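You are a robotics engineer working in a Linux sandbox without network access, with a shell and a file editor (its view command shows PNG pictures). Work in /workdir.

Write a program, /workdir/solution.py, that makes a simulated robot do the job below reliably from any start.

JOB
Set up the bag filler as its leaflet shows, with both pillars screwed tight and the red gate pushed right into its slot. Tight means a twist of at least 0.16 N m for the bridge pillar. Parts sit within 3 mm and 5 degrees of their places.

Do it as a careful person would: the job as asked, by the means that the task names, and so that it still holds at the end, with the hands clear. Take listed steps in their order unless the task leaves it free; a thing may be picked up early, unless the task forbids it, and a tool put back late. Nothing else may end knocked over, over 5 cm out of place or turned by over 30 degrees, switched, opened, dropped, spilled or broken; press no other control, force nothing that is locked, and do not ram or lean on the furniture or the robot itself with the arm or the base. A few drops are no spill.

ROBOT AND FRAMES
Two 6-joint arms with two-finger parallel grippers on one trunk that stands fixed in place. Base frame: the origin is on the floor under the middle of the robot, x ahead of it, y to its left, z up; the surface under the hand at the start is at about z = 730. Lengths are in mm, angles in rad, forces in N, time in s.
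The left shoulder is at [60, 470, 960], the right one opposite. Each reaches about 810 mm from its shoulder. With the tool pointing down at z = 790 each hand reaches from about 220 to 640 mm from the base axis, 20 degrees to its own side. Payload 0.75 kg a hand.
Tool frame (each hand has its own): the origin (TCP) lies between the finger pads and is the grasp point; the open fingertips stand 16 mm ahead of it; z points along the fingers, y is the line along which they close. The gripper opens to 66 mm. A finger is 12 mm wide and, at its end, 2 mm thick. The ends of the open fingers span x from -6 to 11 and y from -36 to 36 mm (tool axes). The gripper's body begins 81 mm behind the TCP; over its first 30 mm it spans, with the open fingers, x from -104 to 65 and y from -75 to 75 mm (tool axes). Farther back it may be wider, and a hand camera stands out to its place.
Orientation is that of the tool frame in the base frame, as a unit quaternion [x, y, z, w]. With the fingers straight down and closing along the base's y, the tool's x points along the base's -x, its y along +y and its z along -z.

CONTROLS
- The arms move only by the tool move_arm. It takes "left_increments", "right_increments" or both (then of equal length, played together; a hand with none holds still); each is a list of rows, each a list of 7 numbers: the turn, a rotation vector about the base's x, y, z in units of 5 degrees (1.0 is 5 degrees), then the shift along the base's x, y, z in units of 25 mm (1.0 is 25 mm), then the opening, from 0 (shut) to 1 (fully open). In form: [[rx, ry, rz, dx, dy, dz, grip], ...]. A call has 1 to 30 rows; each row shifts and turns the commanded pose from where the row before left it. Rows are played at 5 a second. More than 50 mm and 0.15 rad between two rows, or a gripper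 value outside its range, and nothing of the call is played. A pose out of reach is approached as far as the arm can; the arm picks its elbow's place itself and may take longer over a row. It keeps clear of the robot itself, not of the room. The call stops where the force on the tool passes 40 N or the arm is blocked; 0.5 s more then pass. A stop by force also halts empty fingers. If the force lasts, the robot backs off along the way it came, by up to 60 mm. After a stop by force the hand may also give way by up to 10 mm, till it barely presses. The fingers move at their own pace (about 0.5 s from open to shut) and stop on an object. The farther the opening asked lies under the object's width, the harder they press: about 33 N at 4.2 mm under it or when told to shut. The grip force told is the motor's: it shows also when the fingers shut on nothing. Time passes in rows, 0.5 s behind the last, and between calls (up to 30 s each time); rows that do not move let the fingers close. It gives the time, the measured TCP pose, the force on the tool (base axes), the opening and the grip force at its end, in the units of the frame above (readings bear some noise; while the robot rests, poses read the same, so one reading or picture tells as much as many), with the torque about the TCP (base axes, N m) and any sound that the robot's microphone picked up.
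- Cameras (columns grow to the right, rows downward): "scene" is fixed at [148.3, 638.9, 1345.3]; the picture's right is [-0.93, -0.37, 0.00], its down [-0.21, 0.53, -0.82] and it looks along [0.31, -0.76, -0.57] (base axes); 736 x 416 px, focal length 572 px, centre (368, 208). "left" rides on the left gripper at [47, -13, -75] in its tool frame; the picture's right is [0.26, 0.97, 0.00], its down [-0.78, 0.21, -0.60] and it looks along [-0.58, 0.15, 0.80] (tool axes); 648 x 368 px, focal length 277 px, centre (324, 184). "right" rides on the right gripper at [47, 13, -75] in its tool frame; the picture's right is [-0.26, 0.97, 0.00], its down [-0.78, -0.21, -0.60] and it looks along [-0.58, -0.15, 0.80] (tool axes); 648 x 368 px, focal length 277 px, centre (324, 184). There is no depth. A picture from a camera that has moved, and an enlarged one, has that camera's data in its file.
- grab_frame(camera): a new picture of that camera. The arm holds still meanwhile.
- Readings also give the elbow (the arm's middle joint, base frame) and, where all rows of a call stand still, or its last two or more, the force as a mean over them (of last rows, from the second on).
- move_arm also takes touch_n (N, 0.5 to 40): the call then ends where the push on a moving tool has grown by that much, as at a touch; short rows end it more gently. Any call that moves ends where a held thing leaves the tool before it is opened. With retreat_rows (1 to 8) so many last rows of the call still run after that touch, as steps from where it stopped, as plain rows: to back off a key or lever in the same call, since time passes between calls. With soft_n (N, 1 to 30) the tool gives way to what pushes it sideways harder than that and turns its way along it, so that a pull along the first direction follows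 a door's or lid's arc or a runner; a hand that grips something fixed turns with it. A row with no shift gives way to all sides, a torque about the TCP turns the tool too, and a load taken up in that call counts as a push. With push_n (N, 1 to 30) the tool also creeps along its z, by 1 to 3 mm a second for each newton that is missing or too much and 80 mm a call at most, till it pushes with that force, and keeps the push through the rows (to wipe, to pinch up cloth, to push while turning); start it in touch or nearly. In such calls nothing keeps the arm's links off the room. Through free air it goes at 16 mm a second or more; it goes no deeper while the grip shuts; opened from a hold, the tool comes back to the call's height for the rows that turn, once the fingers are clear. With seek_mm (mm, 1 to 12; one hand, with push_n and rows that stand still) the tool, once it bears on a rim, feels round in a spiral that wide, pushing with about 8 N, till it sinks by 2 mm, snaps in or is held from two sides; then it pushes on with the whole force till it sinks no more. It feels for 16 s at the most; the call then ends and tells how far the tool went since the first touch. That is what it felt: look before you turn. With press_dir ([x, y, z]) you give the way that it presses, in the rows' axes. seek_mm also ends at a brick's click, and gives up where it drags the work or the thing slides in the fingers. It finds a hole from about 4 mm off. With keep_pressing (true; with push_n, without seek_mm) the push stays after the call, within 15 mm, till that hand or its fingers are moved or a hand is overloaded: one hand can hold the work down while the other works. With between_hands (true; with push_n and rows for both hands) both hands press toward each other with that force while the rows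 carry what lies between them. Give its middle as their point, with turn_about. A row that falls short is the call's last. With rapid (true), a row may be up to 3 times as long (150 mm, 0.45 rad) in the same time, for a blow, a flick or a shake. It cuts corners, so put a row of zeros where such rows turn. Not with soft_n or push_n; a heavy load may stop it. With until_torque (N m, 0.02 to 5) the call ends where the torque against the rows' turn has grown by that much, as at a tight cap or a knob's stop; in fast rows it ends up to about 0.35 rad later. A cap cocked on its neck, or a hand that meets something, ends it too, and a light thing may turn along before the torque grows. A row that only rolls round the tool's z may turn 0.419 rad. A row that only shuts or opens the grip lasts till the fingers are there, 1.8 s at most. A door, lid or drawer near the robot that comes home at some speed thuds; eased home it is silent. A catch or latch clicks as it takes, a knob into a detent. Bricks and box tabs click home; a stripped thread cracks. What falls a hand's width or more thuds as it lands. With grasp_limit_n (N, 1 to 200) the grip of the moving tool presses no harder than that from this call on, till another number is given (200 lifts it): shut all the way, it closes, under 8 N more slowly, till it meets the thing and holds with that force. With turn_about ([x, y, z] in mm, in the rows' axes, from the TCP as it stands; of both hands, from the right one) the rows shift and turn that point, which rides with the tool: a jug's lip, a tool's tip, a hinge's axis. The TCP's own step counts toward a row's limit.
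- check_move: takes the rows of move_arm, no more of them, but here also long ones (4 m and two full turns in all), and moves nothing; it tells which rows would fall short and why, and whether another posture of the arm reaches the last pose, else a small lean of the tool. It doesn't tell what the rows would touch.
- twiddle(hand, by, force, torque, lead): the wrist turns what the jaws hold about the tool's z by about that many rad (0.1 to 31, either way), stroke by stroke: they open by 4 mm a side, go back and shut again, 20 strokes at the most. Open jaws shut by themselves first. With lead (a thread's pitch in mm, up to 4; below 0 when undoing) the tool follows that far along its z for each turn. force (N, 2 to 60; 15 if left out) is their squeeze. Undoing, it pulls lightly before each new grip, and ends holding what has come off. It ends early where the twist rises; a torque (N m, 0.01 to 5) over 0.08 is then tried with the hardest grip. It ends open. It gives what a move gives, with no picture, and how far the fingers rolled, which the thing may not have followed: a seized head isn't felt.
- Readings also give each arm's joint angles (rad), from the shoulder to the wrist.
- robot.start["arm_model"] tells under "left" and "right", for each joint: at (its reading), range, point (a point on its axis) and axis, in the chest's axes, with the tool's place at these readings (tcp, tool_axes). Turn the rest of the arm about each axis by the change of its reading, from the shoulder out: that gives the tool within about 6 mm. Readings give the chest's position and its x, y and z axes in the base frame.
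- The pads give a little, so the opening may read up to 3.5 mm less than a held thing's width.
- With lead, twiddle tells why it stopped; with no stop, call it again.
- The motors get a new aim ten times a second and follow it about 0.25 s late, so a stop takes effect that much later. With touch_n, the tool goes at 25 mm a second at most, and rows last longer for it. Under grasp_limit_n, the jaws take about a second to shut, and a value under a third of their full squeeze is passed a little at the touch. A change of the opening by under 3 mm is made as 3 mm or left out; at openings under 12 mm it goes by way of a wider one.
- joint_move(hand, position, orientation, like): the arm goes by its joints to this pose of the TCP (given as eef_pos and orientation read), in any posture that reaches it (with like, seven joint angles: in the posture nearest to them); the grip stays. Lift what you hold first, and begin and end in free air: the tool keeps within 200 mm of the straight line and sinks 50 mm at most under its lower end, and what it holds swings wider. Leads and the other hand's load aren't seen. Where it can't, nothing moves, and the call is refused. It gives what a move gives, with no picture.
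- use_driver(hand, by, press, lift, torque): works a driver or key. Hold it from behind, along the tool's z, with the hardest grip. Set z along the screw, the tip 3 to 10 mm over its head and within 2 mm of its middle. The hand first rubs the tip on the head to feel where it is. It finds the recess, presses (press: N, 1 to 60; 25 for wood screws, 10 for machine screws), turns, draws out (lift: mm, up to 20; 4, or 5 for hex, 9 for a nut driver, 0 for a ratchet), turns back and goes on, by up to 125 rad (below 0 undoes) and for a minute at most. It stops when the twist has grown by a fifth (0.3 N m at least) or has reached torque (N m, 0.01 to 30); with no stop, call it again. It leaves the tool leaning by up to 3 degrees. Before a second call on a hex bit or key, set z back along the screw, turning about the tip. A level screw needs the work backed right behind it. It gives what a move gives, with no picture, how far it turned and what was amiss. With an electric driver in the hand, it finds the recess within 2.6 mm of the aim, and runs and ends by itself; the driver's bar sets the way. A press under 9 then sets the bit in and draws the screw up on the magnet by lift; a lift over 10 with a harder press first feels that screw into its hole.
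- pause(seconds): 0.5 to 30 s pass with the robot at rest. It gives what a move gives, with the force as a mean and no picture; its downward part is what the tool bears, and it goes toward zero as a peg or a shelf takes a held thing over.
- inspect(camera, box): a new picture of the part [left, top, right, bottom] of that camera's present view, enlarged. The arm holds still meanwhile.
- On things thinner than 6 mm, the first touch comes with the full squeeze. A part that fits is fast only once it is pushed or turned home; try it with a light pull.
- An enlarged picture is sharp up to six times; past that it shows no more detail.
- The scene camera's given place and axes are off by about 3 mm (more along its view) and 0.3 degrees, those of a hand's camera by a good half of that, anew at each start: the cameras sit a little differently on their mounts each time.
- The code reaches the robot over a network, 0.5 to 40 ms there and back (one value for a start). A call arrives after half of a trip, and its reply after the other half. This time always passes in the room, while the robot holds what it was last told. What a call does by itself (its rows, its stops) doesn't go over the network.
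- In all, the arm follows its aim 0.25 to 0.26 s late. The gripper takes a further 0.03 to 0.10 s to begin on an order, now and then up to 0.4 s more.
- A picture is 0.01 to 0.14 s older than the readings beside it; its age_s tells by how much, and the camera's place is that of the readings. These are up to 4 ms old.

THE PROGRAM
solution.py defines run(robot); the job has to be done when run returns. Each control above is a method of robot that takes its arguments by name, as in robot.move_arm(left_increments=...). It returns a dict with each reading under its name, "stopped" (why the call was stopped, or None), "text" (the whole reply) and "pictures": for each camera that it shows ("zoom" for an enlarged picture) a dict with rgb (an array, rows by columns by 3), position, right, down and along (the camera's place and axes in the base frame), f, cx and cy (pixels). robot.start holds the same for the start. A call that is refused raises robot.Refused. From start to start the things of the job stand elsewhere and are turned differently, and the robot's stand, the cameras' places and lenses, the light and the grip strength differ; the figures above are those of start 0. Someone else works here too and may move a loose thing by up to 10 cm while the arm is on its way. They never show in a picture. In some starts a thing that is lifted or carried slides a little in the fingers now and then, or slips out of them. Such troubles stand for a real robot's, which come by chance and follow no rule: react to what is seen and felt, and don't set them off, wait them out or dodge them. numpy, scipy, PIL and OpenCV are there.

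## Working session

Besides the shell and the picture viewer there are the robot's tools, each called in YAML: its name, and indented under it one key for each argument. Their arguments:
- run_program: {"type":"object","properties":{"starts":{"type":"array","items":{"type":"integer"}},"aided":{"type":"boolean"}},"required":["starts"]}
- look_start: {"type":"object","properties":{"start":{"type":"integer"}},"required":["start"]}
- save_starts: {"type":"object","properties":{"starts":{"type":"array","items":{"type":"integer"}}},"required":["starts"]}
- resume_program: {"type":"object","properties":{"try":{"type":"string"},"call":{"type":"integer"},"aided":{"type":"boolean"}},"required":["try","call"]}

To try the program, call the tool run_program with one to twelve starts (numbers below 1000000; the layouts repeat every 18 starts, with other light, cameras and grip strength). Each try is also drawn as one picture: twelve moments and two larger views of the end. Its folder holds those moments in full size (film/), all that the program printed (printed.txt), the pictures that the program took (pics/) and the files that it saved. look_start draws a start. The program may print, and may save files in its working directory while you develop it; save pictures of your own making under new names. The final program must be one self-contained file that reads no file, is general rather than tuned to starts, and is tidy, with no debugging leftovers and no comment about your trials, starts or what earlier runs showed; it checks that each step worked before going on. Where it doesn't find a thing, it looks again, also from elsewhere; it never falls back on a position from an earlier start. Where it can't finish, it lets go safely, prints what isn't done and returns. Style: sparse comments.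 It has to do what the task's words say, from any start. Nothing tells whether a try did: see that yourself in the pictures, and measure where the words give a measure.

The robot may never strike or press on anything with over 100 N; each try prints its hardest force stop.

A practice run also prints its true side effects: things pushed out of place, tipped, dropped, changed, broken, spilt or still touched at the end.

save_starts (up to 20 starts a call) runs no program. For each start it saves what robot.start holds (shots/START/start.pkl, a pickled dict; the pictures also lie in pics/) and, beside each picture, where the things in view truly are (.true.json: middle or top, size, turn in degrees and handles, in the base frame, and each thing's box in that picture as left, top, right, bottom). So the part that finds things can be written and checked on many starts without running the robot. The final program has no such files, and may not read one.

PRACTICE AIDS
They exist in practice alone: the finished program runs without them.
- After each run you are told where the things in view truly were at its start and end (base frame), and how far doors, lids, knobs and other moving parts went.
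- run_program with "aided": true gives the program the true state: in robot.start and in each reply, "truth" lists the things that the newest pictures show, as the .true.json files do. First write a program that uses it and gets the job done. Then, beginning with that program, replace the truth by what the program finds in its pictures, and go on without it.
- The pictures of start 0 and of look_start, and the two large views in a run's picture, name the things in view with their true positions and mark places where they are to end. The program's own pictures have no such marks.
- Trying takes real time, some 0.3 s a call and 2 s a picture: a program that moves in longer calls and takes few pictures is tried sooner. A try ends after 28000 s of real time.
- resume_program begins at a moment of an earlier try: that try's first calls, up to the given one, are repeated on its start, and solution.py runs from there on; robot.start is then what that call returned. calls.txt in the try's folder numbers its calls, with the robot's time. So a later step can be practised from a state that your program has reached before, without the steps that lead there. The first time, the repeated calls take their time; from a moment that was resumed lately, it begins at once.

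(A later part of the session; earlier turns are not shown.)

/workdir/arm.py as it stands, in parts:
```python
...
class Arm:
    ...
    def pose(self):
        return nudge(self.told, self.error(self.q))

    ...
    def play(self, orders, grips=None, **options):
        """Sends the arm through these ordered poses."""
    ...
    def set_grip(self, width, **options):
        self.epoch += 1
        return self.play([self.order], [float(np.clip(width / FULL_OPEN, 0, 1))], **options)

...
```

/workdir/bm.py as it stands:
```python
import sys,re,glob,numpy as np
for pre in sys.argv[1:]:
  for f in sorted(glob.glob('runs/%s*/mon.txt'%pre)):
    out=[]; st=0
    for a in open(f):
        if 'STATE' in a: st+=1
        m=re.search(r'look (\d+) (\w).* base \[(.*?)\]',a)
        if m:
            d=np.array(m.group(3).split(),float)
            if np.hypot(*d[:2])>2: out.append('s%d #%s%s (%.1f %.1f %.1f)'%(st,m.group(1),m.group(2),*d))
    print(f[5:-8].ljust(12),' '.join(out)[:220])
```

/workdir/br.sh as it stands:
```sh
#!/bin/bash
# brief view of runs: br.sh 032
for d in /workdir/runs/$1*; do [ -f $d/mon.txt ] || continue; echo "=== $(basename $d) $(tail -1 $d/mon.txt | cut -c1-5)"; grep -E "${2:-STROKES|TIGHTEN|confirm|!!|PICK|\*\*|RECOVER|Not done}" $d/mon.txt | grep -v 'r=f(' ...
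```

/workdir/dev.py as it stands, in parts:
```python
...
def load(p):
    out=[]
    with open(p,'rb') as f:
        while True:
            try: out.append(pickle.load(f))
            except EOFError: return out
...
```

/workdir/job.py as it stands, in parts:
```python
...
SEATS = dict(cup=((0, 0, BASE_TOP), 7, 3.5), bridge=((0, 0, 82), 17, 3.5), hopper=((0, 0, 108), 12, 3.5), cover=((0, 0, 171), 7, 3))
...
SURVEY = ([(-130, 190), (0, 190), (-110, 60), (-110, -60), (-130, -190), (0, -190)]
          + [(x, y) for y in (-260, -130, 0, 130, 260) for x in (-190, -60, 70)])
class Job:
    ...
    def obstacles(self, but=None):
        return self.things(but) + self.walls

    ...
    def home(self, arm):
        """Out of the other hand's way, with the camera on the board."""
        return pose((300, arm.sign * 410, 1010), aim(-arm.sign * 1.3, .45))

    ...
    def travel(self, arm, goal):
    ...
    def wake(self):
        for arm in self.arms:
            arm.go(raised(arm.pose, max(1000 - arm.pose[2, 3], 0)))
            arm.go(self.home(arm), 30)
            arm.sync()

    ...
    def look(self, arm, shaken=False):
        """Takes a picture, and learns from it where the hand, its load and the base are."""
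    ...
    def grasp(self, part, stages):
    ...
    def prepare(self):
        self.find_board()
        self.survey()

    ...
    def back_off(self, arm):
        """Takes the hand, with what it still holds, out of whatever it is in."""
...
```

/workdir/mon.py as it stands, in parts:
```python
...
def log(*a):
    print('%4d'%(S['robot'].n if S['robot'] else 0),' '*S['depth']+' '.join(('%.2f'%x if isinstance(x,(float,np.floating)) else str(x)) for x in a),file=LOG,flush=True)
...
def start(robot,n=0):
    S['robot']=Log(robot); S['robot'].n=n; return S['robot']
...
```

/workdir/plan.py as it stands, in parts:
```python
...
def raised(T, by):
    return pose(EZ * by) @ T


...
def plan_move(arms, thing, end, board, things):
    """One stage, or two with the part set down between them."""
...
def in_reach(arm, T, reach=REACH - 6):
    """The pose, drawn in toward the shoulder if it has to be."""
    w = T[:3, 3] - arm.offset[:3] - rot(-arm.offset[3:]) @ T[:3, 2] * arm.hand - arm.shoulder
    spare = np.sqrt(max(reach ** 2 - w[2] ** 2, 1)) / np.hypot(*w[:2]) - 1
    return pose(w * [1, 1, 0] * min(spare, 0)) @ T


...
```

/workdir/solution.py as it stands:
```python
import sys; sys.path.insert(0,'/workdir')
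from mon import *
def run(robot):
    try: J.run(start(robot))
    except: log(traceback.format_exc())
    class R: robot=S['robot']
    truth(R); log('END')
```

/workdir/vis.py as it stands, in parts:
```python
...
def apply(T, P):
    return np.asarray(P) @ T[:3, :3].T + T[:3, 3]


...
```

run_program:
  starts: [38,46,47,48,49,50,51,52,53,54,55,56]
  aided: true

```text
start 38: the program ran to its end; ended at 828 s after 667 calls; force stops 0; side effects: none; picture: runs/059_start38/film.png
truly, at the start (base frame, mm): catch cup middle [370.0, 53.0, 758.0], turned -90.0 degrees; hopper bridge middle [297.0, 6.0, 758.0], turned -94.0 degrees; slide gate middle [356.0, 128.0, 763.0], turned -90.0 degrees; button hopper middle [490.0, -290.0, 782.0], turned -90.0 degrees; hopper cover middle [283.0, -206.0, 754.0], turned -161.0 degrees; bridge pillar middle [500.0, 115.0, 788.0], turned -90.0 degrees; bridge pillar middle [500.0, 55.0, 788.0], turned -90.0 degrees; filler board middle [400.0, -100.0, 744.0], turned -90.0 degrees; filler base middle [460.0, -100.0, 753.0], turned -90.0 degrees; bag filler leaflet middle [695.0, -14.0, 863.0], turned -93.0 degrees
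truly, at the end (base frame, mm): catch cup middle [460.0, -99.0, 774.0], turned -130.0 degrees; hopper bridge middle [456.0, -99.0, 840.0], turned -90.0 degrees; slide gate middle [442.0, -98.0, 854.0], turned -90.0 degrees; button hopper middle [461.0, -98.0, 882.0], turned -103.0 degrees; hopper cover middle [460.0, -98.0, 925.0], turned -150.0 degrees; bridge pillar middle [461.0, -31.0, 805.0], turned -96.0 degrees; bridge pillar middle [460.0, -167.0, 805.0], turned -74.0 degrees; filler board middle [401.0, -99.0, 744.0], turned -90.0 degrees; filler base middle [460.0, -99.0, 753.0], turned -90.0 degrees
The bag filler is set up.

start 46: the program ran to its end; ended at 983 s after 816 calls; force stops 0; side effects: none; picture: runs/059_start46/film.png
truly, at the start (base frame, mm): catch cup middle [436.0, 97.0, 758.0], turned -54.0 degrees; hopper bridge middle [355.0, -45.0, 758.0], turned 47.0 degrees; slide gate middle [405.0, 178.0, 763.0], turned -90.0 degrees; button hopper middle [540.0, -240.0, 782.0], turned -90.0 degrees; hopper cover middle [357.0, -187.0, 754.0], turned 0.0 degrees; bridge pillar middle [550.0, 165.0, 788.0], turned -90.0 degrees; bridge pillar middle [550.0, 105.0, 788.0], turned -90.0 degrees; filler board middle [450.0, -50.0, 744.0], turned -90.0 degrees; filler base middle [510.0, -50.0, 753.0], turned -90.0 degrees
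truly, at the end (base frame, mm): catch cup middle [511.0, -50.0, 774.0], turned -109.0 degrees; hopper bridge middle [506.0, -49.0, 840.0], turned -90.0 degrees; slide gate middle [492.0, -49.0, 854.0], turned -90.0 degrees; button hopper middle [511.0, -49.0, 882.0], turned -89.0 degrees; hopper cover middle [511.0, -48.0, 925.0], turned 48.0 degrees; bridge pillar middle [510.0, -118.0, 805.0], turned -144.0 degrees; bridge pillar middle [511.0, 18.0, 805.0], turned -101.0 degrees
The bag filler is set up.

start 47: the program ran to its end; ended at 811 s after 667 calls; force stops 0; side effects: none; picture: runs/059_start47/film.png
truly, at the start (base frame, mm): catch cup middle [400.0, 45.0, 758.0], turned -56.0 degrees; hopper bridge middle [320.0, -100.0, 760.0], turned -90.0 degrees; slide gate middle [355.0, 128.0, 763.0], turned -90.0 degrees; button hopper middle [490.0, -290.0, 782.0], turned -90.0 degrees; hopper cover middle [376.0, -280.0, 754.0], turned 176.0 degrees; bridge pillar middle [500.0, 115.0, 788.0], turned -90.0 degrees; bridge pillar middle [500.0, 55.0, 788.0], turned -90.0 degrees; filler board middle [400.0, -100.0, 744.0], turned -90.0 degrees; filler base middle [460.0, -100.0, 753.0], turned -90.0 degrees; bag filler leaflet middle [725.0, -38.0, 863.0], turned -89.0 degrees
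truly, at the end (base frame, mm): catch cup middle [461.0, -98.0, 774.0], turned -97.0 degrees; hopper bridge middle [456.0, -98.0, 840.0], turned -91.0 degrees; slide gate middle [442.0, -97.0, 854.0], turned -91.0 degrees; button hopper middle [462.0, -98.0, 882.0], turned -101.0 degrees; hopper cover middle [462.0, -98.0, 925.0], turned 175.0 degrees; bridge pillar middle [462.0, -30.0, 805.0], turned -98.0 degrees; bridge pillar middle [460.0, -166.0, 805.0], turned -70.0 degrees; filler board middle [401.0, -99.0, 744.0], turned -90.0 degrees; filler base middle [461.0, -98.0, 753.0], turned -91.0 degrees
The bag filler is set up.

start 48: the program ran to its end; ended at 801 s after 609 calls; force stops 0; side effects: none; picture: runs/059_start48/film.png
truly, at the start (base frame, mm): catch cup middle [415.0, 139.0, 758.0], turned 178.0 degrees; hopper bridge middle [309.0, 14.0, 760.0], turned 95.0 degrees; slide gate middle [356.0, 228.0, 763.0], turned -90.0 degrees; button hopper middle [490.0, -190.0, 782.0], turned -90.0 degrees; hopper cover middle [313.0, -189.0, 754.0], turned 116.0 degrees; bridge pillar middle [500.0, 215.0, 788.0], turned -90.0 degrees; bridge pillar middle [500.0, 155.0, 788.0], turned -90.0 degrees; filler board middle [400.0, 0.0, 744.0], turned -90.0 degrees; filler base middle [460.0, 0.0, 753.0], turned -90.0 degrees; bag filler leaflet middle [729.0, -43.0, 863.0], turned -106.0 degrees
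truly, at the end (base frame, mm): catch cup middle [459.0, -1.0, 774.0], turned 159.0 degrees; hopper bridge middle [454.0, 0.0, 840.0], turned -91.0 degrees; slide gate middle [440.0, 0.0, 854.0], turned -91.0 degrees; button hopper middle [460.0, 0.0, 882.0], turned -100.0 degrees; hopper cover middle [461.0, 0.0, 925.0], turned 67.0 degrees; bridge pillar middle [460.0, 68.0, 805.0], turned -106.0 degrees; bridge pillar middle [457.0, -68.0, 805.0], turned -30.0 degrees
The bag filler is set up.

start 49: the program ran to its end; ended at 825 s after 674 calls; force stops 0; side effects: none; picture: runs/059_start49/film.png
truly, at the start (base frame, mm): catch cup middle [370.0, 53.0, 758.0], turned -90.0 degrees; hopper bridge middle [320.0, -100.0, 760.0], turned -90.0 degrees; slide gate middle [356.0, 128.0, 763.0], turned -90.0 degrees; button hopper middle [490.0, -290.0, 782.0], turned -90.0 degrees; hopper cover middle [337.0, -270.0, 754.0], turned 85.0 degrees; bridge pillar middle [500.0, 115.0, 788.0], turned -90.0 degrees; bridge pillar middle [500.0, 55.0, 788.0], turned -90.0 degrees; filler board middle [400.0, -100.0, 744.0], turned -90.0 degrees; filler base middle [460.0, -100.0, 753.0], turned -90.0 degrees
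truly, at the end (base frame, mm): catch cup middle [461.0, -99.0, 774.0], turned -129.0 degrees; hopper bridge middle [456.0, -99.0, 840.0], turned -90.0 degrees; slide gate middle [442.0, -99.0, 854.0], turned -91.0 degrees; button hopper middle [462.0, -99.0, 882.0], turned -48.0 degrees; hopper cover middle [461.0, -98.0, 925.0], turned 133.0 degrees; bridge pillar middle [461.0, -31.0, 805.0], turned -95.0 degrees; bridge pillar middle [460.0, -167.0, 805.0], turned -115.0 degrees; filler board middle [401.0, -99.0, 744.0], turned -90.0 degrees; filler base middle [460.0, -99.0, 753.0], turned -90.0 degrees
The bag filler is set up.

start 50: the program ran to its end; ended at 999 s after 854 calls; force stops 0; side effects: none; picture: runs/059_start50/film.png
truly, at the start (base frame, mm): catch cup middle [484.0, 145.0, 758.0], turned -78.0 degrees; hopper bridge middle [324.0, -16.0, 758.0], turned 99.0 degrees; slide gate middle [406.0, 228.0, 763.0], turned -90.0 degrees; button hopper middle [540.0, -190.0, 782.0], turned -90.0 degrees; hopper cover middle [423.0, -192.0, 754.0], turned 70.0 degrees; bridge pillar middle [550.0, 215.0, 788.0], turned -90.0 degrees; bridge pillar middle [550.0, 155.0, 788.0], turned -90.0 degrees; filler board middle [450.0, 0.0, 744.0], turned -90.0 degrees; filler base middle [510.0, 0.0, 753.0], turned -90.0 degrees; bag filler leaflet middle [784.0, 11.0, 863.0], turned -101.0 degrees
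truly, at the end (base frame, mm): catch cup middle [510.0, -1.0, 774.0], turned -124.0 degrees; hopper bridge middle [505.0, -1.0, 840.0], turned -91.0 degrees; slide gate middle [490.0, 0.0, 854.0], turned -91.0 degrees; button hopper middle [511.0, 0.0, 882.0], turned -48.0 degrees; hopper cover middle [512.0, 0.0, 925.0], turned -27.0 degrees; bridge pillar middle [511.0, 67.0, 805.0], turned -93.0 degrees; bridge pillar middle [509.0, -69.0, 805.0], turned -175.0 degrees
The bag filler is set up.

start 51: the program ran to its end; ended at 423 s after 278 calls; force stops 0; side effects: none; picture: runs/059_start51/film.png
truly, at the start (base frame, mm): catch cup middle [413.0, -93.0, 758.0], turned -105.0 degrees; hopper bridge middle [325.0, -22.0, 758.0], turned 87.0 degrees; slide gate middle [406.0, 128.0, 763.0], turned -90.0 degrees; button hopper middle [540.0, -290.0, 782.0], turned -90.0 degrees; hopper cover middle [333.0, -304.0, 754.0], turned 166.0 degrees; bridge pillar middle [550.0, 115.0, 788.0], turned -90.0 degrees; bridge pillar middle [550.0, 55.0, 788.0], turned -90.0 degrees; filler board middle [450.0, -100.0, 744.0], turned -90.0 degrees; filler base middle [510.0, -100.0, 753.0], turned -90.0 degrees
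truly, at the end (base frame, mm): catch cup middle [413.0, -93.0, 758.0], turned -105.0 degrees; hopper bridge middle [325.0, -22.0, 758.0], turned 87.0 degrees; slide gate middle [406.0, 128.0, 763.0], turned -90.0 degrees; button hopper middle [540.0, -290.0, 782.0], turned -90.0 degrees; hopper cover middle [333.0, -304.0, 754.0], turned 166.0 degrees; bridge pillar middle [1026.0, 293.0, 742.0], turned 24.0 degrees; bridge pillar middle [511.0, -168.0, 805.0], turned -131.0 degrees; filler board middle [450.0, -100.0, 744.0], turned -90.0 degrees
Not done: the left pillar, the cup, the bridge, the gate, the hopper, the cover (no arm can carry the pillar to its place).

start 52: the program ran to its end; ended at 852 s after 673 calls; force stops 0; side effects: none; picture: runs/059_start52/film.png
truly, at the start (base frame, mm): catch cup middle [420.0, 3.0, 758.0], turned -90.0 degrees; hopper bridge middle [373.0, -129.0, 760.0], turned 62.0 degrees; slide gate middle [406.0, 78.0, 763.0], turned -90.0 degrees; button hopper middle [540.0, -340.0, 782.0], turned -90.0 degrees; hopper cover middle [329.0, -283.0, 754.0], turned 90.0 degrees; bridge pillar middle [550.0, 65.0, 788.0], turned -90.0 degrees; bridge pillar middle [550.0, 5.0, 788.0], turned -90.0 degrees; filler board middle [450.0, -150.0, 744.0], turned -90.0 degrees; filler base middle [510.0, -150.0, 753.0], turned -90.0 degrees; bag filler leaflet middle [739.0, -247.0, 863.0], turned -91.0 degrees
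truly, at the end (base frame, mm): catch cup middle [512.0, -148.0, 774.0], turned -119.0 degrees; hopper bridge middle [507.0, -148.0, 840.0], turned -90.0 degrees; slide gate middle [493.0, -148.0, 854.0], turned -91.0 degrees; button hopper middle [513.0, -148.0, 882.0], turned -35.0 degrees; hopper cover middle [512.0, -148.0, 925.0], turned 42.0 degrees; bridge pillar middle [512.0, -81.0, 805.0], turned -118.0 degrees; bridge pillar middle [512.0, -217.0, 805.0], turned -80.0 degrees; filler board middle [451.0, -149.0, 744.0], turned -90.0 degrees; filler base middle [512.0, -149.0, 753.0], turned -90.0 degrees
The bag filler is set up.

start 53: the program ran to its end; ended at 868 s after 667 calls; force stops 0; side effects: none; picture: runs/059_start53/film.png
truly, at the start (base frame, mm): catch cup middle [370.0, 53.0, 758.0], turned -90.0 degrees; hopper bridge middle [320.0, -100.0, 760.0], turned -90.0 degrees; slide gate middle [356.0, 128.0, 763.0], turned -90.0 degrees; button hopper middle [490.0, -290.0, 782.0], turned -90.0 degrees; hopper cover middle [322.0, -298.0, 754.0], turned 116.0 degrees; bridge pillar middle [500.0, 115.0, 788.0], turned -90.0 degrees; bridge pillar middle [500.0, 55.0, 788.0], turned -90.0 degrees; filler board middle [400.0, -100.0, 744.0], turned -90.0 degrees; filler base middle [460.0, -100.0, 753.0], turned -90.0 degrees
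truly, at the end (base frame, mm): catch cup middle [460.0, -99.0, 774.0], turned -129.0 degrees; hopper bridge middle [455.0, -100.0, 840.0], turned -90.0 degrees; slide gate middle [441.0, -99.0, 854.0], turned -90.0 degrees; button hopper middle [461.0, -99.0, 882.0], turned -101.0 degrees; hopper cover middle [461.0, -99.0, 925.0], turned 92.0 degrees; bridge pillar middle [460.0, -32.0, 805.0], turned -90.0 degrees; bridge pillar middle [460.0, -168.0, 805.0], turned -116.0 degrees; filler board middle [400.0, -100.0, 744.0], turned -90.0 degrees; filler base middle [460.0, -100.0, 753.0], turned -90.0 degrees
The bag filler is set up.

start 54: the program ran to its end; ended at 918 s after 727 calls; force stops 0; side effects: none; picture: runs/059_start54/film.png
truly, at the start (base frame, mm): catch cup middle [342.0, 103.0, 758.0], turned 18.0 degrees; hopper bridge middle [320.0, -50.0, 760.0], turned -90.0 degrees; slide gate middle [356.0, 178.0, 763.0], turned -90.0 degrees; button hopper middle [490.0, -240.0, 782.0], turned -90.0 degrees; hopper cover middle [329.0, -230.0, 754.0], turned -117.0 degrees; bridge pillar middle [500.0, 165.0, 788.0], turned -90.0 degrees; bridge pillar middle [500.0, 105.0, 788.0], turned -90.0 degrees; filler board middle [400.0, -50.0, 744.0], turned -90.0 degrees; filler base middle [460.0, -50.0, 753.0], turned -90.0 degrees; bag filler leaflet middle [686.0, -122.0, 863.0], turned -89.0 degrees
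truly, at the end (base frame, mm): catch cup middle [460.0, -49.0, 774.0], turned -33.0 degrees; hopper bridge middle [455.0, -49.0, 840.0], turned -90.0 degrees; slide gate middle [441.0, -49.0, 854.0], turned -90.0 degrees; button hopper middle [460.0, -49.0, 882.0], turned -42.0 degrees; hopper cover middle [460.0, -50.0, 925.0], turned -69.0 degrees; bridge pillar middle [459.0, -118.0, 805.0], turned -146.0 degrees; bridge pillar middle [460.0, 18.0, 805.0], turned -95.0 degrees
The bag filler is set up.

start 55: the program ran to its end; ended at 952 s after 769 calls; force stops 0; side effects: none; picture: runs/059_start55/film.png
truly, at the start (base frame, mm): catch cup middle [401.0, 70.0, 758.0], turned -46.0 degrees; hopper bridge middle [362.0, -74.0, 759.0], turned -4.0 degrees; slide gate middle [406.0, 178.0, 763.0], turned -90.0 degrees; button hopper middle [540.0, -240.0, 782.0], turned -90.0 degrees; hopper cover middle [358.0, -227.0, 754.0], turned 60.0 degrees; bridge pillar middle [550.0, 165.0, 788.0], turned -90.0 degrees; bridge pillar middle [550.0, 105.0, 788.0], turned -90.0 degrees; filler board middle [450.0, -50.0, 744.0], turned -90.0 degrees; filler base middle [510.0, -50.0, 753.0], turned -90.0 degrees; bag filler leaflet middle [770.0, -55.0, 863.0], turned -87.0 degrees
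truly, at the end (base frame, mm): catch cup middle [510.0, -50.0, 774.0], turned -83.0 degrees; hopper bridge middle [505.0, -50.0, 840.0], turned -91.0 degrees; slide gate middle [491.0, -49.0, 854.0], turned -91.0 degrees; button hopper middle [510.0, -49.0, 882.0], turned -56.0 degrees; hopper cover middle [511.0, -49.0, 925.0], turned 119.0 degrees; bridge pillar middle [508.0, -118.0, 805.0], turned -130.0 degrees; bridge pillar middle [511.0, 18.0, 805.0], turned -109.0 degrees
The bag filler is set up.

start 56: the program ran to its end; ended at 832 s after 665 calls; force stops 0; side effects: none; picture: runs/059_start56/film.png
truly, at the start (base frame, mm): catch cup middle [370.0, 53.0, 758.0], turned -90.0 degrees; hopper bridge middle [297.0, 6.0, 758.0], turned -94.0 degrees; slide gate middle [356.0, 128.0, 763.0], turned -90.0 degrees; button hopper middle [490.0, -290.0, 782.0], turned -90.0 degrees; hopper cover middle [283.0, -206.0, 754.0], turned -161.0 degrees; bridge pillar middle [500.0, 115.0, 788.0], turned -90.0 degrees; bridge pillar middle [500.0, 55.0, 788.0], turned -90.0 degrees; filler base middle [460.0, -100.0, 753.0], turned -90.0 degrees; filler board middle [400.0, -100.0, 744.0], turned -90.0 degrees; bag filler leaflet middle [695.0, -14.0, 863.0], turned -93.0 degrees
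truly, at the end (base frame, mm): catch cup middle [460.0, -100.0, 774.0], turned -130.0 degrees; hopper bridge middle [455.0, -100.0, 840.0], turned -90.0 degrees; slide gate middle [441.0, -99.0, 854.0], turned -91.0 degrees; button hopper middle [460.0, -99.0, 882.0], turned -101.0 degrees; hopper cover middle [460.0, -100.0, 925.0], turned -149.0 degrees; bridge pillar middle [460.0, -32.0, 805.0], turned -100.0 degrees; bridge pillar middle [459.0, -168.0, 805.0], turned -55.0 degrees; filler board middle [400.0, -100.0, 744.0], turned -90.0 degrees; filler base middle [460.0, -100.0, 753.0], turned -90.0 degrees
The bag filler is set up.
```

```bash
cd /workdir && ./br.sh 059 '!!|Not done|stopped' 170 | head -60; python3 bm.py 059 | awk 'NF>1'; awk '$1>=195 && $1<=262' runs/059_start51/mon.txt | sed 's/  */ /g' | cut -c1-280 | tail -42
```

```text
=== 059_start38  667 
=== 059_start46  816 
=== 059_start47  667 
=== 059_start48  609 
=== 059_start49  674 
=== 059_start50  854 
 122 !! put Trouble the pillar does not go in
 555 !! watch Trouble the cup is no longer where it was
=== 059_start51  278 
 33 ** stopped stopped in row 4 (left hand): the held thing left the tool; the commanded pose is now the measured one sound None
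 33 !! travel Trouble the left arm was stopped: stopped in row 4 (left hand): the held thing left the tool; the commanded pose is now the measured one
 247 !! bring Trouble no arm can carry the pillar to its place
 250 !! bring Trouble no arm can carry the pillar to its place
 253 !! bring Trouble no arm can carry the pillar to its place
 256 !! bring Trouble no arm can carry the pillar to its place
 259 !! bring Trouble no arm can carry the pillar to its place
 262 !! bring Trouble no arm can carry the pillar to its place
 265 !! bring Trouble no arm can carry the pillar to its place
 268 !! bring Trouble no arm can carry the pillar to its place
 271 !! bring Trouble no arm can carry the pillar to its place
 271 !! attempt Trouble no arm can carry the pillar to its place
=== 059_start52  673 
 410 !! watch Trouble the bridge is no longer where it was
=== 059_start53  667 
 384 !! watch Trouble the cup is no longer where it was
=== 059_start54  727 
 63 !! notice_moves Trouble the bridge is no longer where it was
=== 059_start55  769 
=== 059_start56  665 
 196 grip 0 23.30 10.40 shift [ 0.06 -0. 0.43 0. -0.01 -0.01]
 199 grip 40 39.80 0.00 shift [ 0. -0. 0.1 -0. -0. -0. ]
 201 look 47 r [ 501.1 -168.3 823.4] surp [-0.19 -0.01 -0.04 0.01 0.05 0.02] base [ 0.1 -0.08 -0.05] cam 0.89/50 base 0.92/124
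 201 height 0.05
 202 settle 1 [-0.4 -0.35 0.97 -0.4 0.12 -0.19]
 203 grip 0 22.80 22.80 shift [-0.24 -0.41 -0.05 -0.05 0.12 -0.02]
 223 grip 40 39.70 0.10 shift [ 0.4 -0.48 -0.2 -0.02 -0.16 0.01]
 223 TIGHTEN 0.10 [ 0.05 0.04 0.04 -0. 0.03 0.02 0.01 -0.02 0.02 0.09 0.1 0.03 0.08 0.09 0.08 0.04 0.08 0.11]
 229 settle 5 [ 0.74 0.35 1.59 -0.17 -0.62 0.1 ]
 230 grip 0 23.20 10.90 shift [ 0.7 0.9 0.58 0.09 -0.06 -0.11]
 233 grip 40 39.90 0.00 shift [-0.1 -0.1 0.4 -0. -0. -0. ]
 235 look 48 r [ 503.2 -168.4 823.5] surp [ 0.05 0.06 -0.01 0.02 -0. -0.05] base [ 0.32 -0.07 0.29] cam 0.91/52 base 0.90/130
 235 height 0.00
 237 settle 2 [-0.2 -0.32 1.33 -0.57 0.1 -0.1 ]
 238 grip 0 22.80 22.90 shift [-0.43 -0.35 0.02 -0.12 0.06 0.19]
 245 grip 40 39.90 0.10 shift [-0.71 -0.61 -0.89 -0.03 0.16 0.01]
 245 TIGHTEN 0.29 [0.09 0.26 0.24 0.28 0.3 ]
 247 look 49 r [ 502.1 -169.5 860.1] surp [ 0.04 -0. -0.05 -0.01 -0.02 -0.01] base [-0.02 -0.3 0.03] cam 0.86/57 base 0.85/170
 247 height 0.00
 247 STATE 247
 247 !! bring Trouble no arm can carry the pillar to its place
 247 RECOVER False
 248 TRUTH cup [413, -93] y-15 t0 z739 | bridge [325, -22] y177 t0 z739 | gate [406, 128] y0 t0 z751 | hopper [540, -290] y0 t0 z747 | cover [333, -304] y256 t0 z739 | pillar [1026, 293] y114 t90 z725 | pillar [511, -168] y-41 t0 z755 | base [511, -100] y0 t0 z739 | board [450, -
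 250 SURVEY
 250 !! bring Trouble no arm can carry the pillar to its place
 250 RECOVER True
 251 TRUTH cup [413, -93] y-15 t0 z739 | bridge [325, -22] y177 t0 z739 | gate [406, 128] y0 t0 z751 | hopper [540, -290] y0 t0 z747 | cover [333, -304] y256 t0 z739 | pillar [1026, 293] y114 t90 z725 | pillar [511, -168] y-41 t0 z755 | base [511, -100] y0 t0 z739 | board [450, -
 253 SURVEY
 253 !! bring Trouble no arm can carry the pillar to its place
 253 RECOVER False
 254 TRUTH cup [413, -93] y-15 t0 z739 | bridge [325, -22] y177 t0 z739 | gate [406, 128] y0 t0 z751 | hopper [540, -290] y0 t0 z747 | cover [333, -304] y256 t0 z739 | pillar [1026, 293] y114 t90 z725 | pillar [511, -168] y-41 t0 z755 | base [511, -100] y0 t0 z739 | board [450, -
 256 SURVEY
 256 !! bring Trouble no arm can carry the pillar to its place
 256 RECOVER True
 257 TRUTH cup [413, -93] y-15 t0 z739 | bridge [325, -22] y177 t0 z739 | gate [406, 128] y0 t0 z751 | hopper [540, -290] y0 t0 z747 | cover [333, -304] y256 t0 z739 | pillar [1026, 293] y114 t90 z725 | pillar [511, -168] y-41 t0 z755 | base [511, -100] y0 t0 z739 | board [450, -
 259 SURVEY
 259 !! bring Trouble no arm can carry the pillar to its place
 259 RECOVER False
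 260 TRUTH cup [413, -93] y-15 t0 z739 | bridge [325, -22] y177 t0 z739 | gate [406, 128] y0 t0 z751 | hopper [540, -290] y0 t0 z747 | cover [333, -304] y256 t0 z739 | pillar [1026, 293] y114 t90 z725 | pillar [511, -168] y-41 t0 z755 | base [511, -100] y0 t0 z739 | board [450, -
 262 SURVEY
 262 !! bring Trouble no arm can carry the pillar to its place
 262 RECOVER True
```

```bash
cd /workdir && awk '$1>=19 && $1<=62' runs/059_start51/mon.txt | sed 's/  */ /g' | cut -c1-330 | tail -32; python3 - <<'E'
from dev import *
L=load('runs/059_start51/log.pkl')
for n in range(28,60):
    name,k,r=L[n]
    tr=r.get('truth') or []
    tr=tr['things'] if isinstance(tr,dict) else tr
    b=[(t['centre'],t['yaw'],t['tilt']) for t in tr if t['name']=='bridge pillar']
    if n<38 or n%4==0: print(n,name,len(k.get('left_increments',[])),r.get('t'),r.get('left_eef_pos'),r.get('left_grip_width'),r.get('sound'),b)
E
```

```text
 29 look 10 l [544.8 112.6 808.7] surp [ 0.09 -0.02 0.09 0.04 0.05 -0.04] base [0. 0. 0.] cam 0.98/160 base 0.92/24
 29 watch pillar [545.08 112.73 738.62] moved [ 0.11 -0.07 0.39 0. 0. 0. ] pillar 0.92/156
 29 settle 0 [-0.1 0.51 0.14 -0.06 -0.15 0.14]
 30 grip 0 22.90 22.50 shift [ 1.06 -0.4 -0.74 -0.28 -0.26 0.24]
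 32 look 11 l [545.4 113.1 840.6] surp [-0.11 -0.12 -0.07 -0.02 0.02 -0.03] base [-0.07 -0.01 0.02] pillar 0.93/134 pillar 0.93/134 pillar 0.94/135 pillar 0.59/88 pillar 0.42/64 cam 0.93/146 base 0.82/60 hold [-0.77 0.03 0.51 -0.04 0.48 0.01]
 32 PUT
 33 ** stopped stopped in row 4 (left hand): the held thing left the tool; the commanded pose is now the measured one sound None
 33 !! travel Trouble the left arm was stopped: stopped in row 4 (left hand): the held thing left the tool; the commanded pose is now the measured one
 33 RECOVER False
 34 TRUTH cup [413, -93] y-16 t0 z739 | bridge [325, -22] y177 t0 z739 | gate [406, 128] y0 t0 z751 | hopper [540, -290] y0 t0 z747 | cover [333, -304] y256 t0 z739 | pillar [560, 89] y21 t41 z744 | pillar [550, 55] y0 t0 z739 | base [510, -100] y0 t0 z739 | board [450, -100] y0 t0 z730
 36 grip 16.00 16.00 0.10 shift [ 1.15 -0.86 2.85 -0.39 -0.47 0. ]
 37 SURVEY
 40 look 12 l [500.5 167.9 990. ] surp [ 0.42 -0.38 -0.1 -0.04 0. 0.05] base [-0.16 -0.04 -0.03] cam 0.77/166 base 0.73/94
 42 look 13 l [440.5 92.7 989.3] surp [-0.11 -0.02 0.06 -0.03 0. -0.03] base [ 0.13 0.09 -0.01] cam 0.75/159 base 0.69/123 base 0.67/119 base 0.67/119
 44 look 14 l [440.5 92.8 989.9] surp [-0.04 -0.08 -0.1 0.01 0.03 -0.01] base [ 0.17 -0.09 0.02] cam 0.77/163 base 0.72/126
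 44 spot pillar None pillar 0.84/46 pillar 0.32/22 pillar 0.19/28 pillar 0.06/9 pillar 0.39/62 pillar 0.20/30 pillar 0.14/26
 46 look 15 l [386.2 159. 991.1] surp [-0.26 -0.35 -0.18 -0. 0.03 -0.08] base [ 0.17 0.01 -0.01] cam 0.90/111 base 0.74/32
 48 look 16 l [377.7 37. 987. ] surp [-0.17 0.23 -0.16 0.02 -0. -0.01] base [ 0.14 -0.01 -0.01] cam 0.83/121 base 0.63/33
 51 look 17 r [ 477.4 -130.6 986.3] surp [-0.25 -0.24 -0.53 0.05 0.11 -0.13] base [-0.08 0.08 0.06] cam 0.93/302 base 0.93/222
 51 spot pillar (array([ 669.42, -209.5 , 738.01]), 0) pillar 0.88/56 pillar 0.27/25 pillar 0.21/29 pillar 0.65/50 pillar 0.54/45 pillar 0.40/30 pillar 0.07/17
 51 PICK pillar 2 left t24 w24 az-36>-48 to [387. 6. 739.] cost 1.5
 54 look 18 l [507.2 81.5 909.7] surp [ 0.14 0.09 -0.11 0.06 0.06 -0.01] base [-0.2 -0.02 0.01] cam 0.78/222 base 0.75/161
 54 watch pillar [544.78 52.87 739.03] moved [ 0.73 0.08 -0.25 -0. 0. -0. ] pillar 0.90/81
 54 others pillar 0.91/82
 55 grip 44 44.00 0.00 shift [ 0.19 -0.1 -0.72 -0.01 -0.02 0.01]
 57 look 19 l [542.4 54.4 853.4] surp [-0.22 0.21 -0.14 0.1 0.03 -0. ] base [ 0.04 -0. -0.01] cam 0.69/130 base 0.73/128
 57 watch pillar [544.79 52.73 738.74] moved [ 0.01 -0.14 -0.29 -0. 0. -0. ] pillar 0.90/117
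 57 settle 0 [ 1.21 -0.84 0.45 0.01 -0.07 -0.15]
 59 look 20 l [545.2 52.4 838.5] surp [0.3 0.03 0.15 0.01 0.02 0.07] base [-0.45 0.09 -0.02] cam 0.73/129 base 0.76/123
 59 watch pillar [544.7 52.84 738.78] moved [-0.08 0.11 0.04 -0. 0. -0. ] pillar 0.89/130
 61 look 21 l [543.8 55.7 805.2] surp [-0.04 -0.03 0.14 0.03 -0.03 -0.01] base [ 0.07 -0.02 -0.05] cam 0.89/144 base 0.74/58
 61 watch pillar [544.8 52.7 738.83] moved [ 0.1 -0.14 0.05 0. 0. -0. ] pillar 0.95/168
28 move_arm 4 58.7 [550.0, 118.1, 810.5] 44.0 None [([550.0, 115.0, 788.0], -90.0, 0), ([550.0, 55.0, 788.0], -90.0, 0)]
29 grab_frame 0 None None None None [([550.0, 115.0, 788.0], -90.0, 0), ([550.0, 55.0, 788.0], -90.0, 0)]
30 move_arm 1 59.8 [551.2, 117.8, 809.8] 22.9 None [([551.0, 115.0, 789.0], -90.0, 1), ([550.0, 55.0, 788.0], -90.0, 0)]
31 move_arm 8 61.9 [550.8, 118.6, 842.5] 22.9 None [([550.0, 115.0, 821.0], -90.0, 1), ([550.0, 55.0, 788.0], -90.0, 0)]
32 grab_frame 0 None None None None [([550.0, 115.0, 821.0], -90.0, 1), ([550.0, 55.0, 788.0], -90.0, 0)]
33 move_arm 6 63.8 [545.4, 112.9, 868.8] 0.0 None [([560.0, 89.0, 789.0], -69.0, 41), ([550.0, 55.0, 788.0], -90.0, 0)]
34 grab_frame 0 None None None None [([560.0, 89.0, 789.0], -69.0, 41), ([550.0, 55.0, 788.0], -90.0, 0)]
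35 move_arm 1 64.5 [546.9, 113.2, 869.9] 0.0 None [([560.0, 89.0, 789.0], -69.0, 41), ([550.0, 55.0, 788.0], -90.0, 0)]
36 move_arm 1 65.4 [548.0, 112.3, 872.7] 16.0 None [([560.0, 89.0, 789.0], -69.0, 41), ([550.0, 55.0, 788.0], -90.0, 0)]
37 move_arm 7 67.3 [551.5, 109.8, 918.9] 16.0 None [([560.0, 89.0, 789.0], -69.0, 41), ([550.0, 55.0, 788.0], -90.0, 0)]
40 grab_frame 0 None None None None [([560.0, 89.0, 789.0], -69.0, 41), ([550.0, 55.0, 788.0], -90.0, 0)]
44 grab_frame 0 None None None None [([560.0, 89.0, 789.0], -69.0, 41)]
48 grab_frame 0 None None None None [([560.0, 89.0, 789.0], -69.0, 41), ([550.0, 55.0, 788.0], -90.0, 0)]
52 move_arm 0 95.8 [304.8, 410.4, 1016.1] 16.0 None [([560.0, 89.0, 789.0], -69.0, 41), ([550.0, 55.0, 788.0], -90.0, 0)]
56 move_arm 4 103.7 [548.5, 60.2, 855.0] 44.0 None [([560.0, 89.0, 789.0], -69.0, 41), ([550.0, 55.0, 788.0], -90.0, 0)]
```

View /workdir/runs/059_start51/film.png

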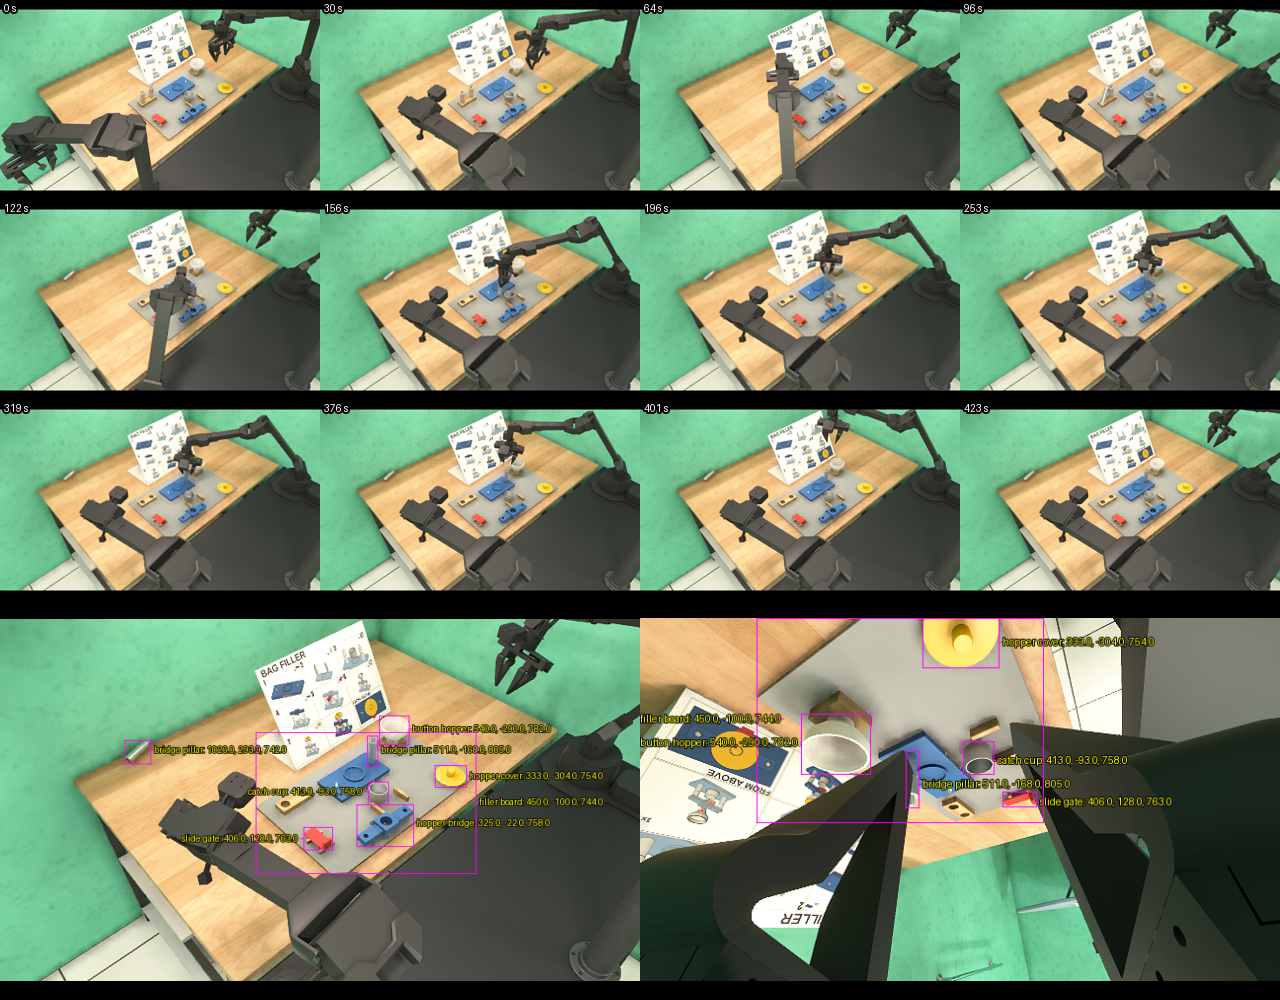

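```bash
cd /workdir && cat dev.py | head -60; cat > drops.py <<'E'
import sys; sys.path.insert(0,'/workdir')
from mon import *
def drop(job,part,rng):
    seats=dict(pillar=(0,68,21),gate=(-18,0,103),**{k:v[0] for k,v in SEATS.items()})
    stages=plan_move(job.arms,part,job.base.T@pose(seats[part.name]),job.board,job.obstacles(part))[1]
    job.grasp(part,stages); arm=job.busy
    arm.go(raised(arm.pose,37),6)
    arm.go(in_reach(arm,pose((*rng.normal(size=2)*5,rng.uniform(12,35)))@arm.pose),8)
    w=arm.width; arm.play([arm.order],[(w+5)/66]); arm.play([arm.order]*3); arm.set_grip(0)
def run(robot):
    robot=start(robot); job=Job(robot); job.wake(); job.prepare()
    rng=np.random.default_rng(int(abs(job.board.T[0,3]*1000))%100000)
    for part in [job.hopper,job.cover,job.gate,job.bridge,job.cup,job.pillars[0]]:
        try:
            drop(job,part,rng); arm=job.busy
            job.back_off(arm); n0=S['n']
            places=sorted([apply(job.board.T,(x,y,250)) for x,y in SURVEY],key=lambda at: np.linalg.norm((at-part.last[:3,3])[:2]))
            for at in places[:6]:
                arm=job.arms[int(at[1]<0)]
                job.travel(arm,in_reach(arm,pose(at,aim(-arm.sign*.25,0)))); job.look(arm)
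            job.travel(job.busy,job.home(job.busy))
            tr=robot.grab_frame(camera='scene')['truth']
            log('DROP',part.name,n0+1,S['n'],[(t['centre'],t['yaw'],t['tilt'],t['foot_top_z']) for t in tr if t['name'].split()[-1]==part.name],'from',part.last[:3,3].round())
            pickle.dump((part.name,part.last,tr,n0+1,S['n']),open('drop_%s.pkl'%part.name,'wb'))
        except Trouble as e:
            log('FAIL',part.name,e)
            try: job.back_off(job.busy)
            except Trouble: pass
E
cp drops.py solution.py
```

```text
import numpy as np, pickle
from scipy.spatial.transform import Rotation as Ro
np.set_printoptions(precision=2,suppress=True,linewidth=200)
class Log:
    def __init__(s,robot):
        s.r=robot; s.start=robot.start; s.Refused=robot.Refused; s.f=open('log.pkl','wb'); s.n=0
        s.put('start',{},robot.start)
    def put(s,name,k,r):
        pickle.dump((name,k,r),s.f); s.f.flush()
    def __getattr__(s,name):
        def f(**k):
            s.n+=1
            r=getattr(s.r,name)(**k); s.put(name,k,r)
            if name!='inspect': s.last=r
            return r
        return f
def load(p):
    out=[]
    with open(p,'rb') as f:
        while True:
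            try: out.append(pickle.load(f))
            except EOFError: return out
D=Ro.from_quat([0,1,0,0])
class Simple:
    def __init__(s,robot):
        s.r=robot; st=robot.start
        s.cmd={h:[np.array(st[h+'_eef_pos']),Ro.from_quat(st[h+'_orientation'])] for h in('left','right')}
    def mv(s,h,p,R=None,g=1,n=None,quiet=True,**k):
        cmd=s.cmd
        p=np.array(p,float); R=cmd[h][1] if R is None else R
        d=p-cmd[h][0]; w=(R*cmd[h][1].inv()).as_rotvec()
        n=n or int(max(1,np.ceil(np.linalg.norm(d)/25),np.ceil(np.linalg.norm(w)/0.12)))
        r=s.r.move_arm(**{h+'_increments':[list(w/n/np.radians(5))+list(d/n/25)+[g]]*n},**k)
        cmd[h]=[p,R]
        if not quiet or r['stopped']: print(h,p,'t',r['t'],'err',np.array(r[h+'_eef_pos'])-p,np.degrees((Ro.from_quat(r[h+'_orientation'])*R.inv()).as_rotvec()),'F',r[h+'_force'],r[h+'_moment'],r['stopped'])
        return r
def ori(az,tilt,roll=0):
    return Ro.from_euler('z',az,degrees=True)*Ro.from_euler('y',-tilt,degrees=True)*D*Ro.from_euler('z',roll,degrees=True)
def projp(pic,P):
    d=np.atleast_2d(P)-np.array(pic['position']); z=d@np.array(pic['along'])
    return np.c_[pic['cx']+pic['f']*(d@np.array(pic['right']))/z,pic['cy']+pic['f']*(d@np.array(pic['down']))/z]
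def rayp(pic,u,v):
    return np.array(pic['along'])+np.array(pic['right'])*(u-pic['cx'])/pic['f']+np.array(pic['down'])*(v-pic['cy'])/pic['f']
def atz(pic,u,v,z):
    d=rayp(pic,u,v);o=np.array(pic['position']); return o+d*(z-o[2])/d[2]
```

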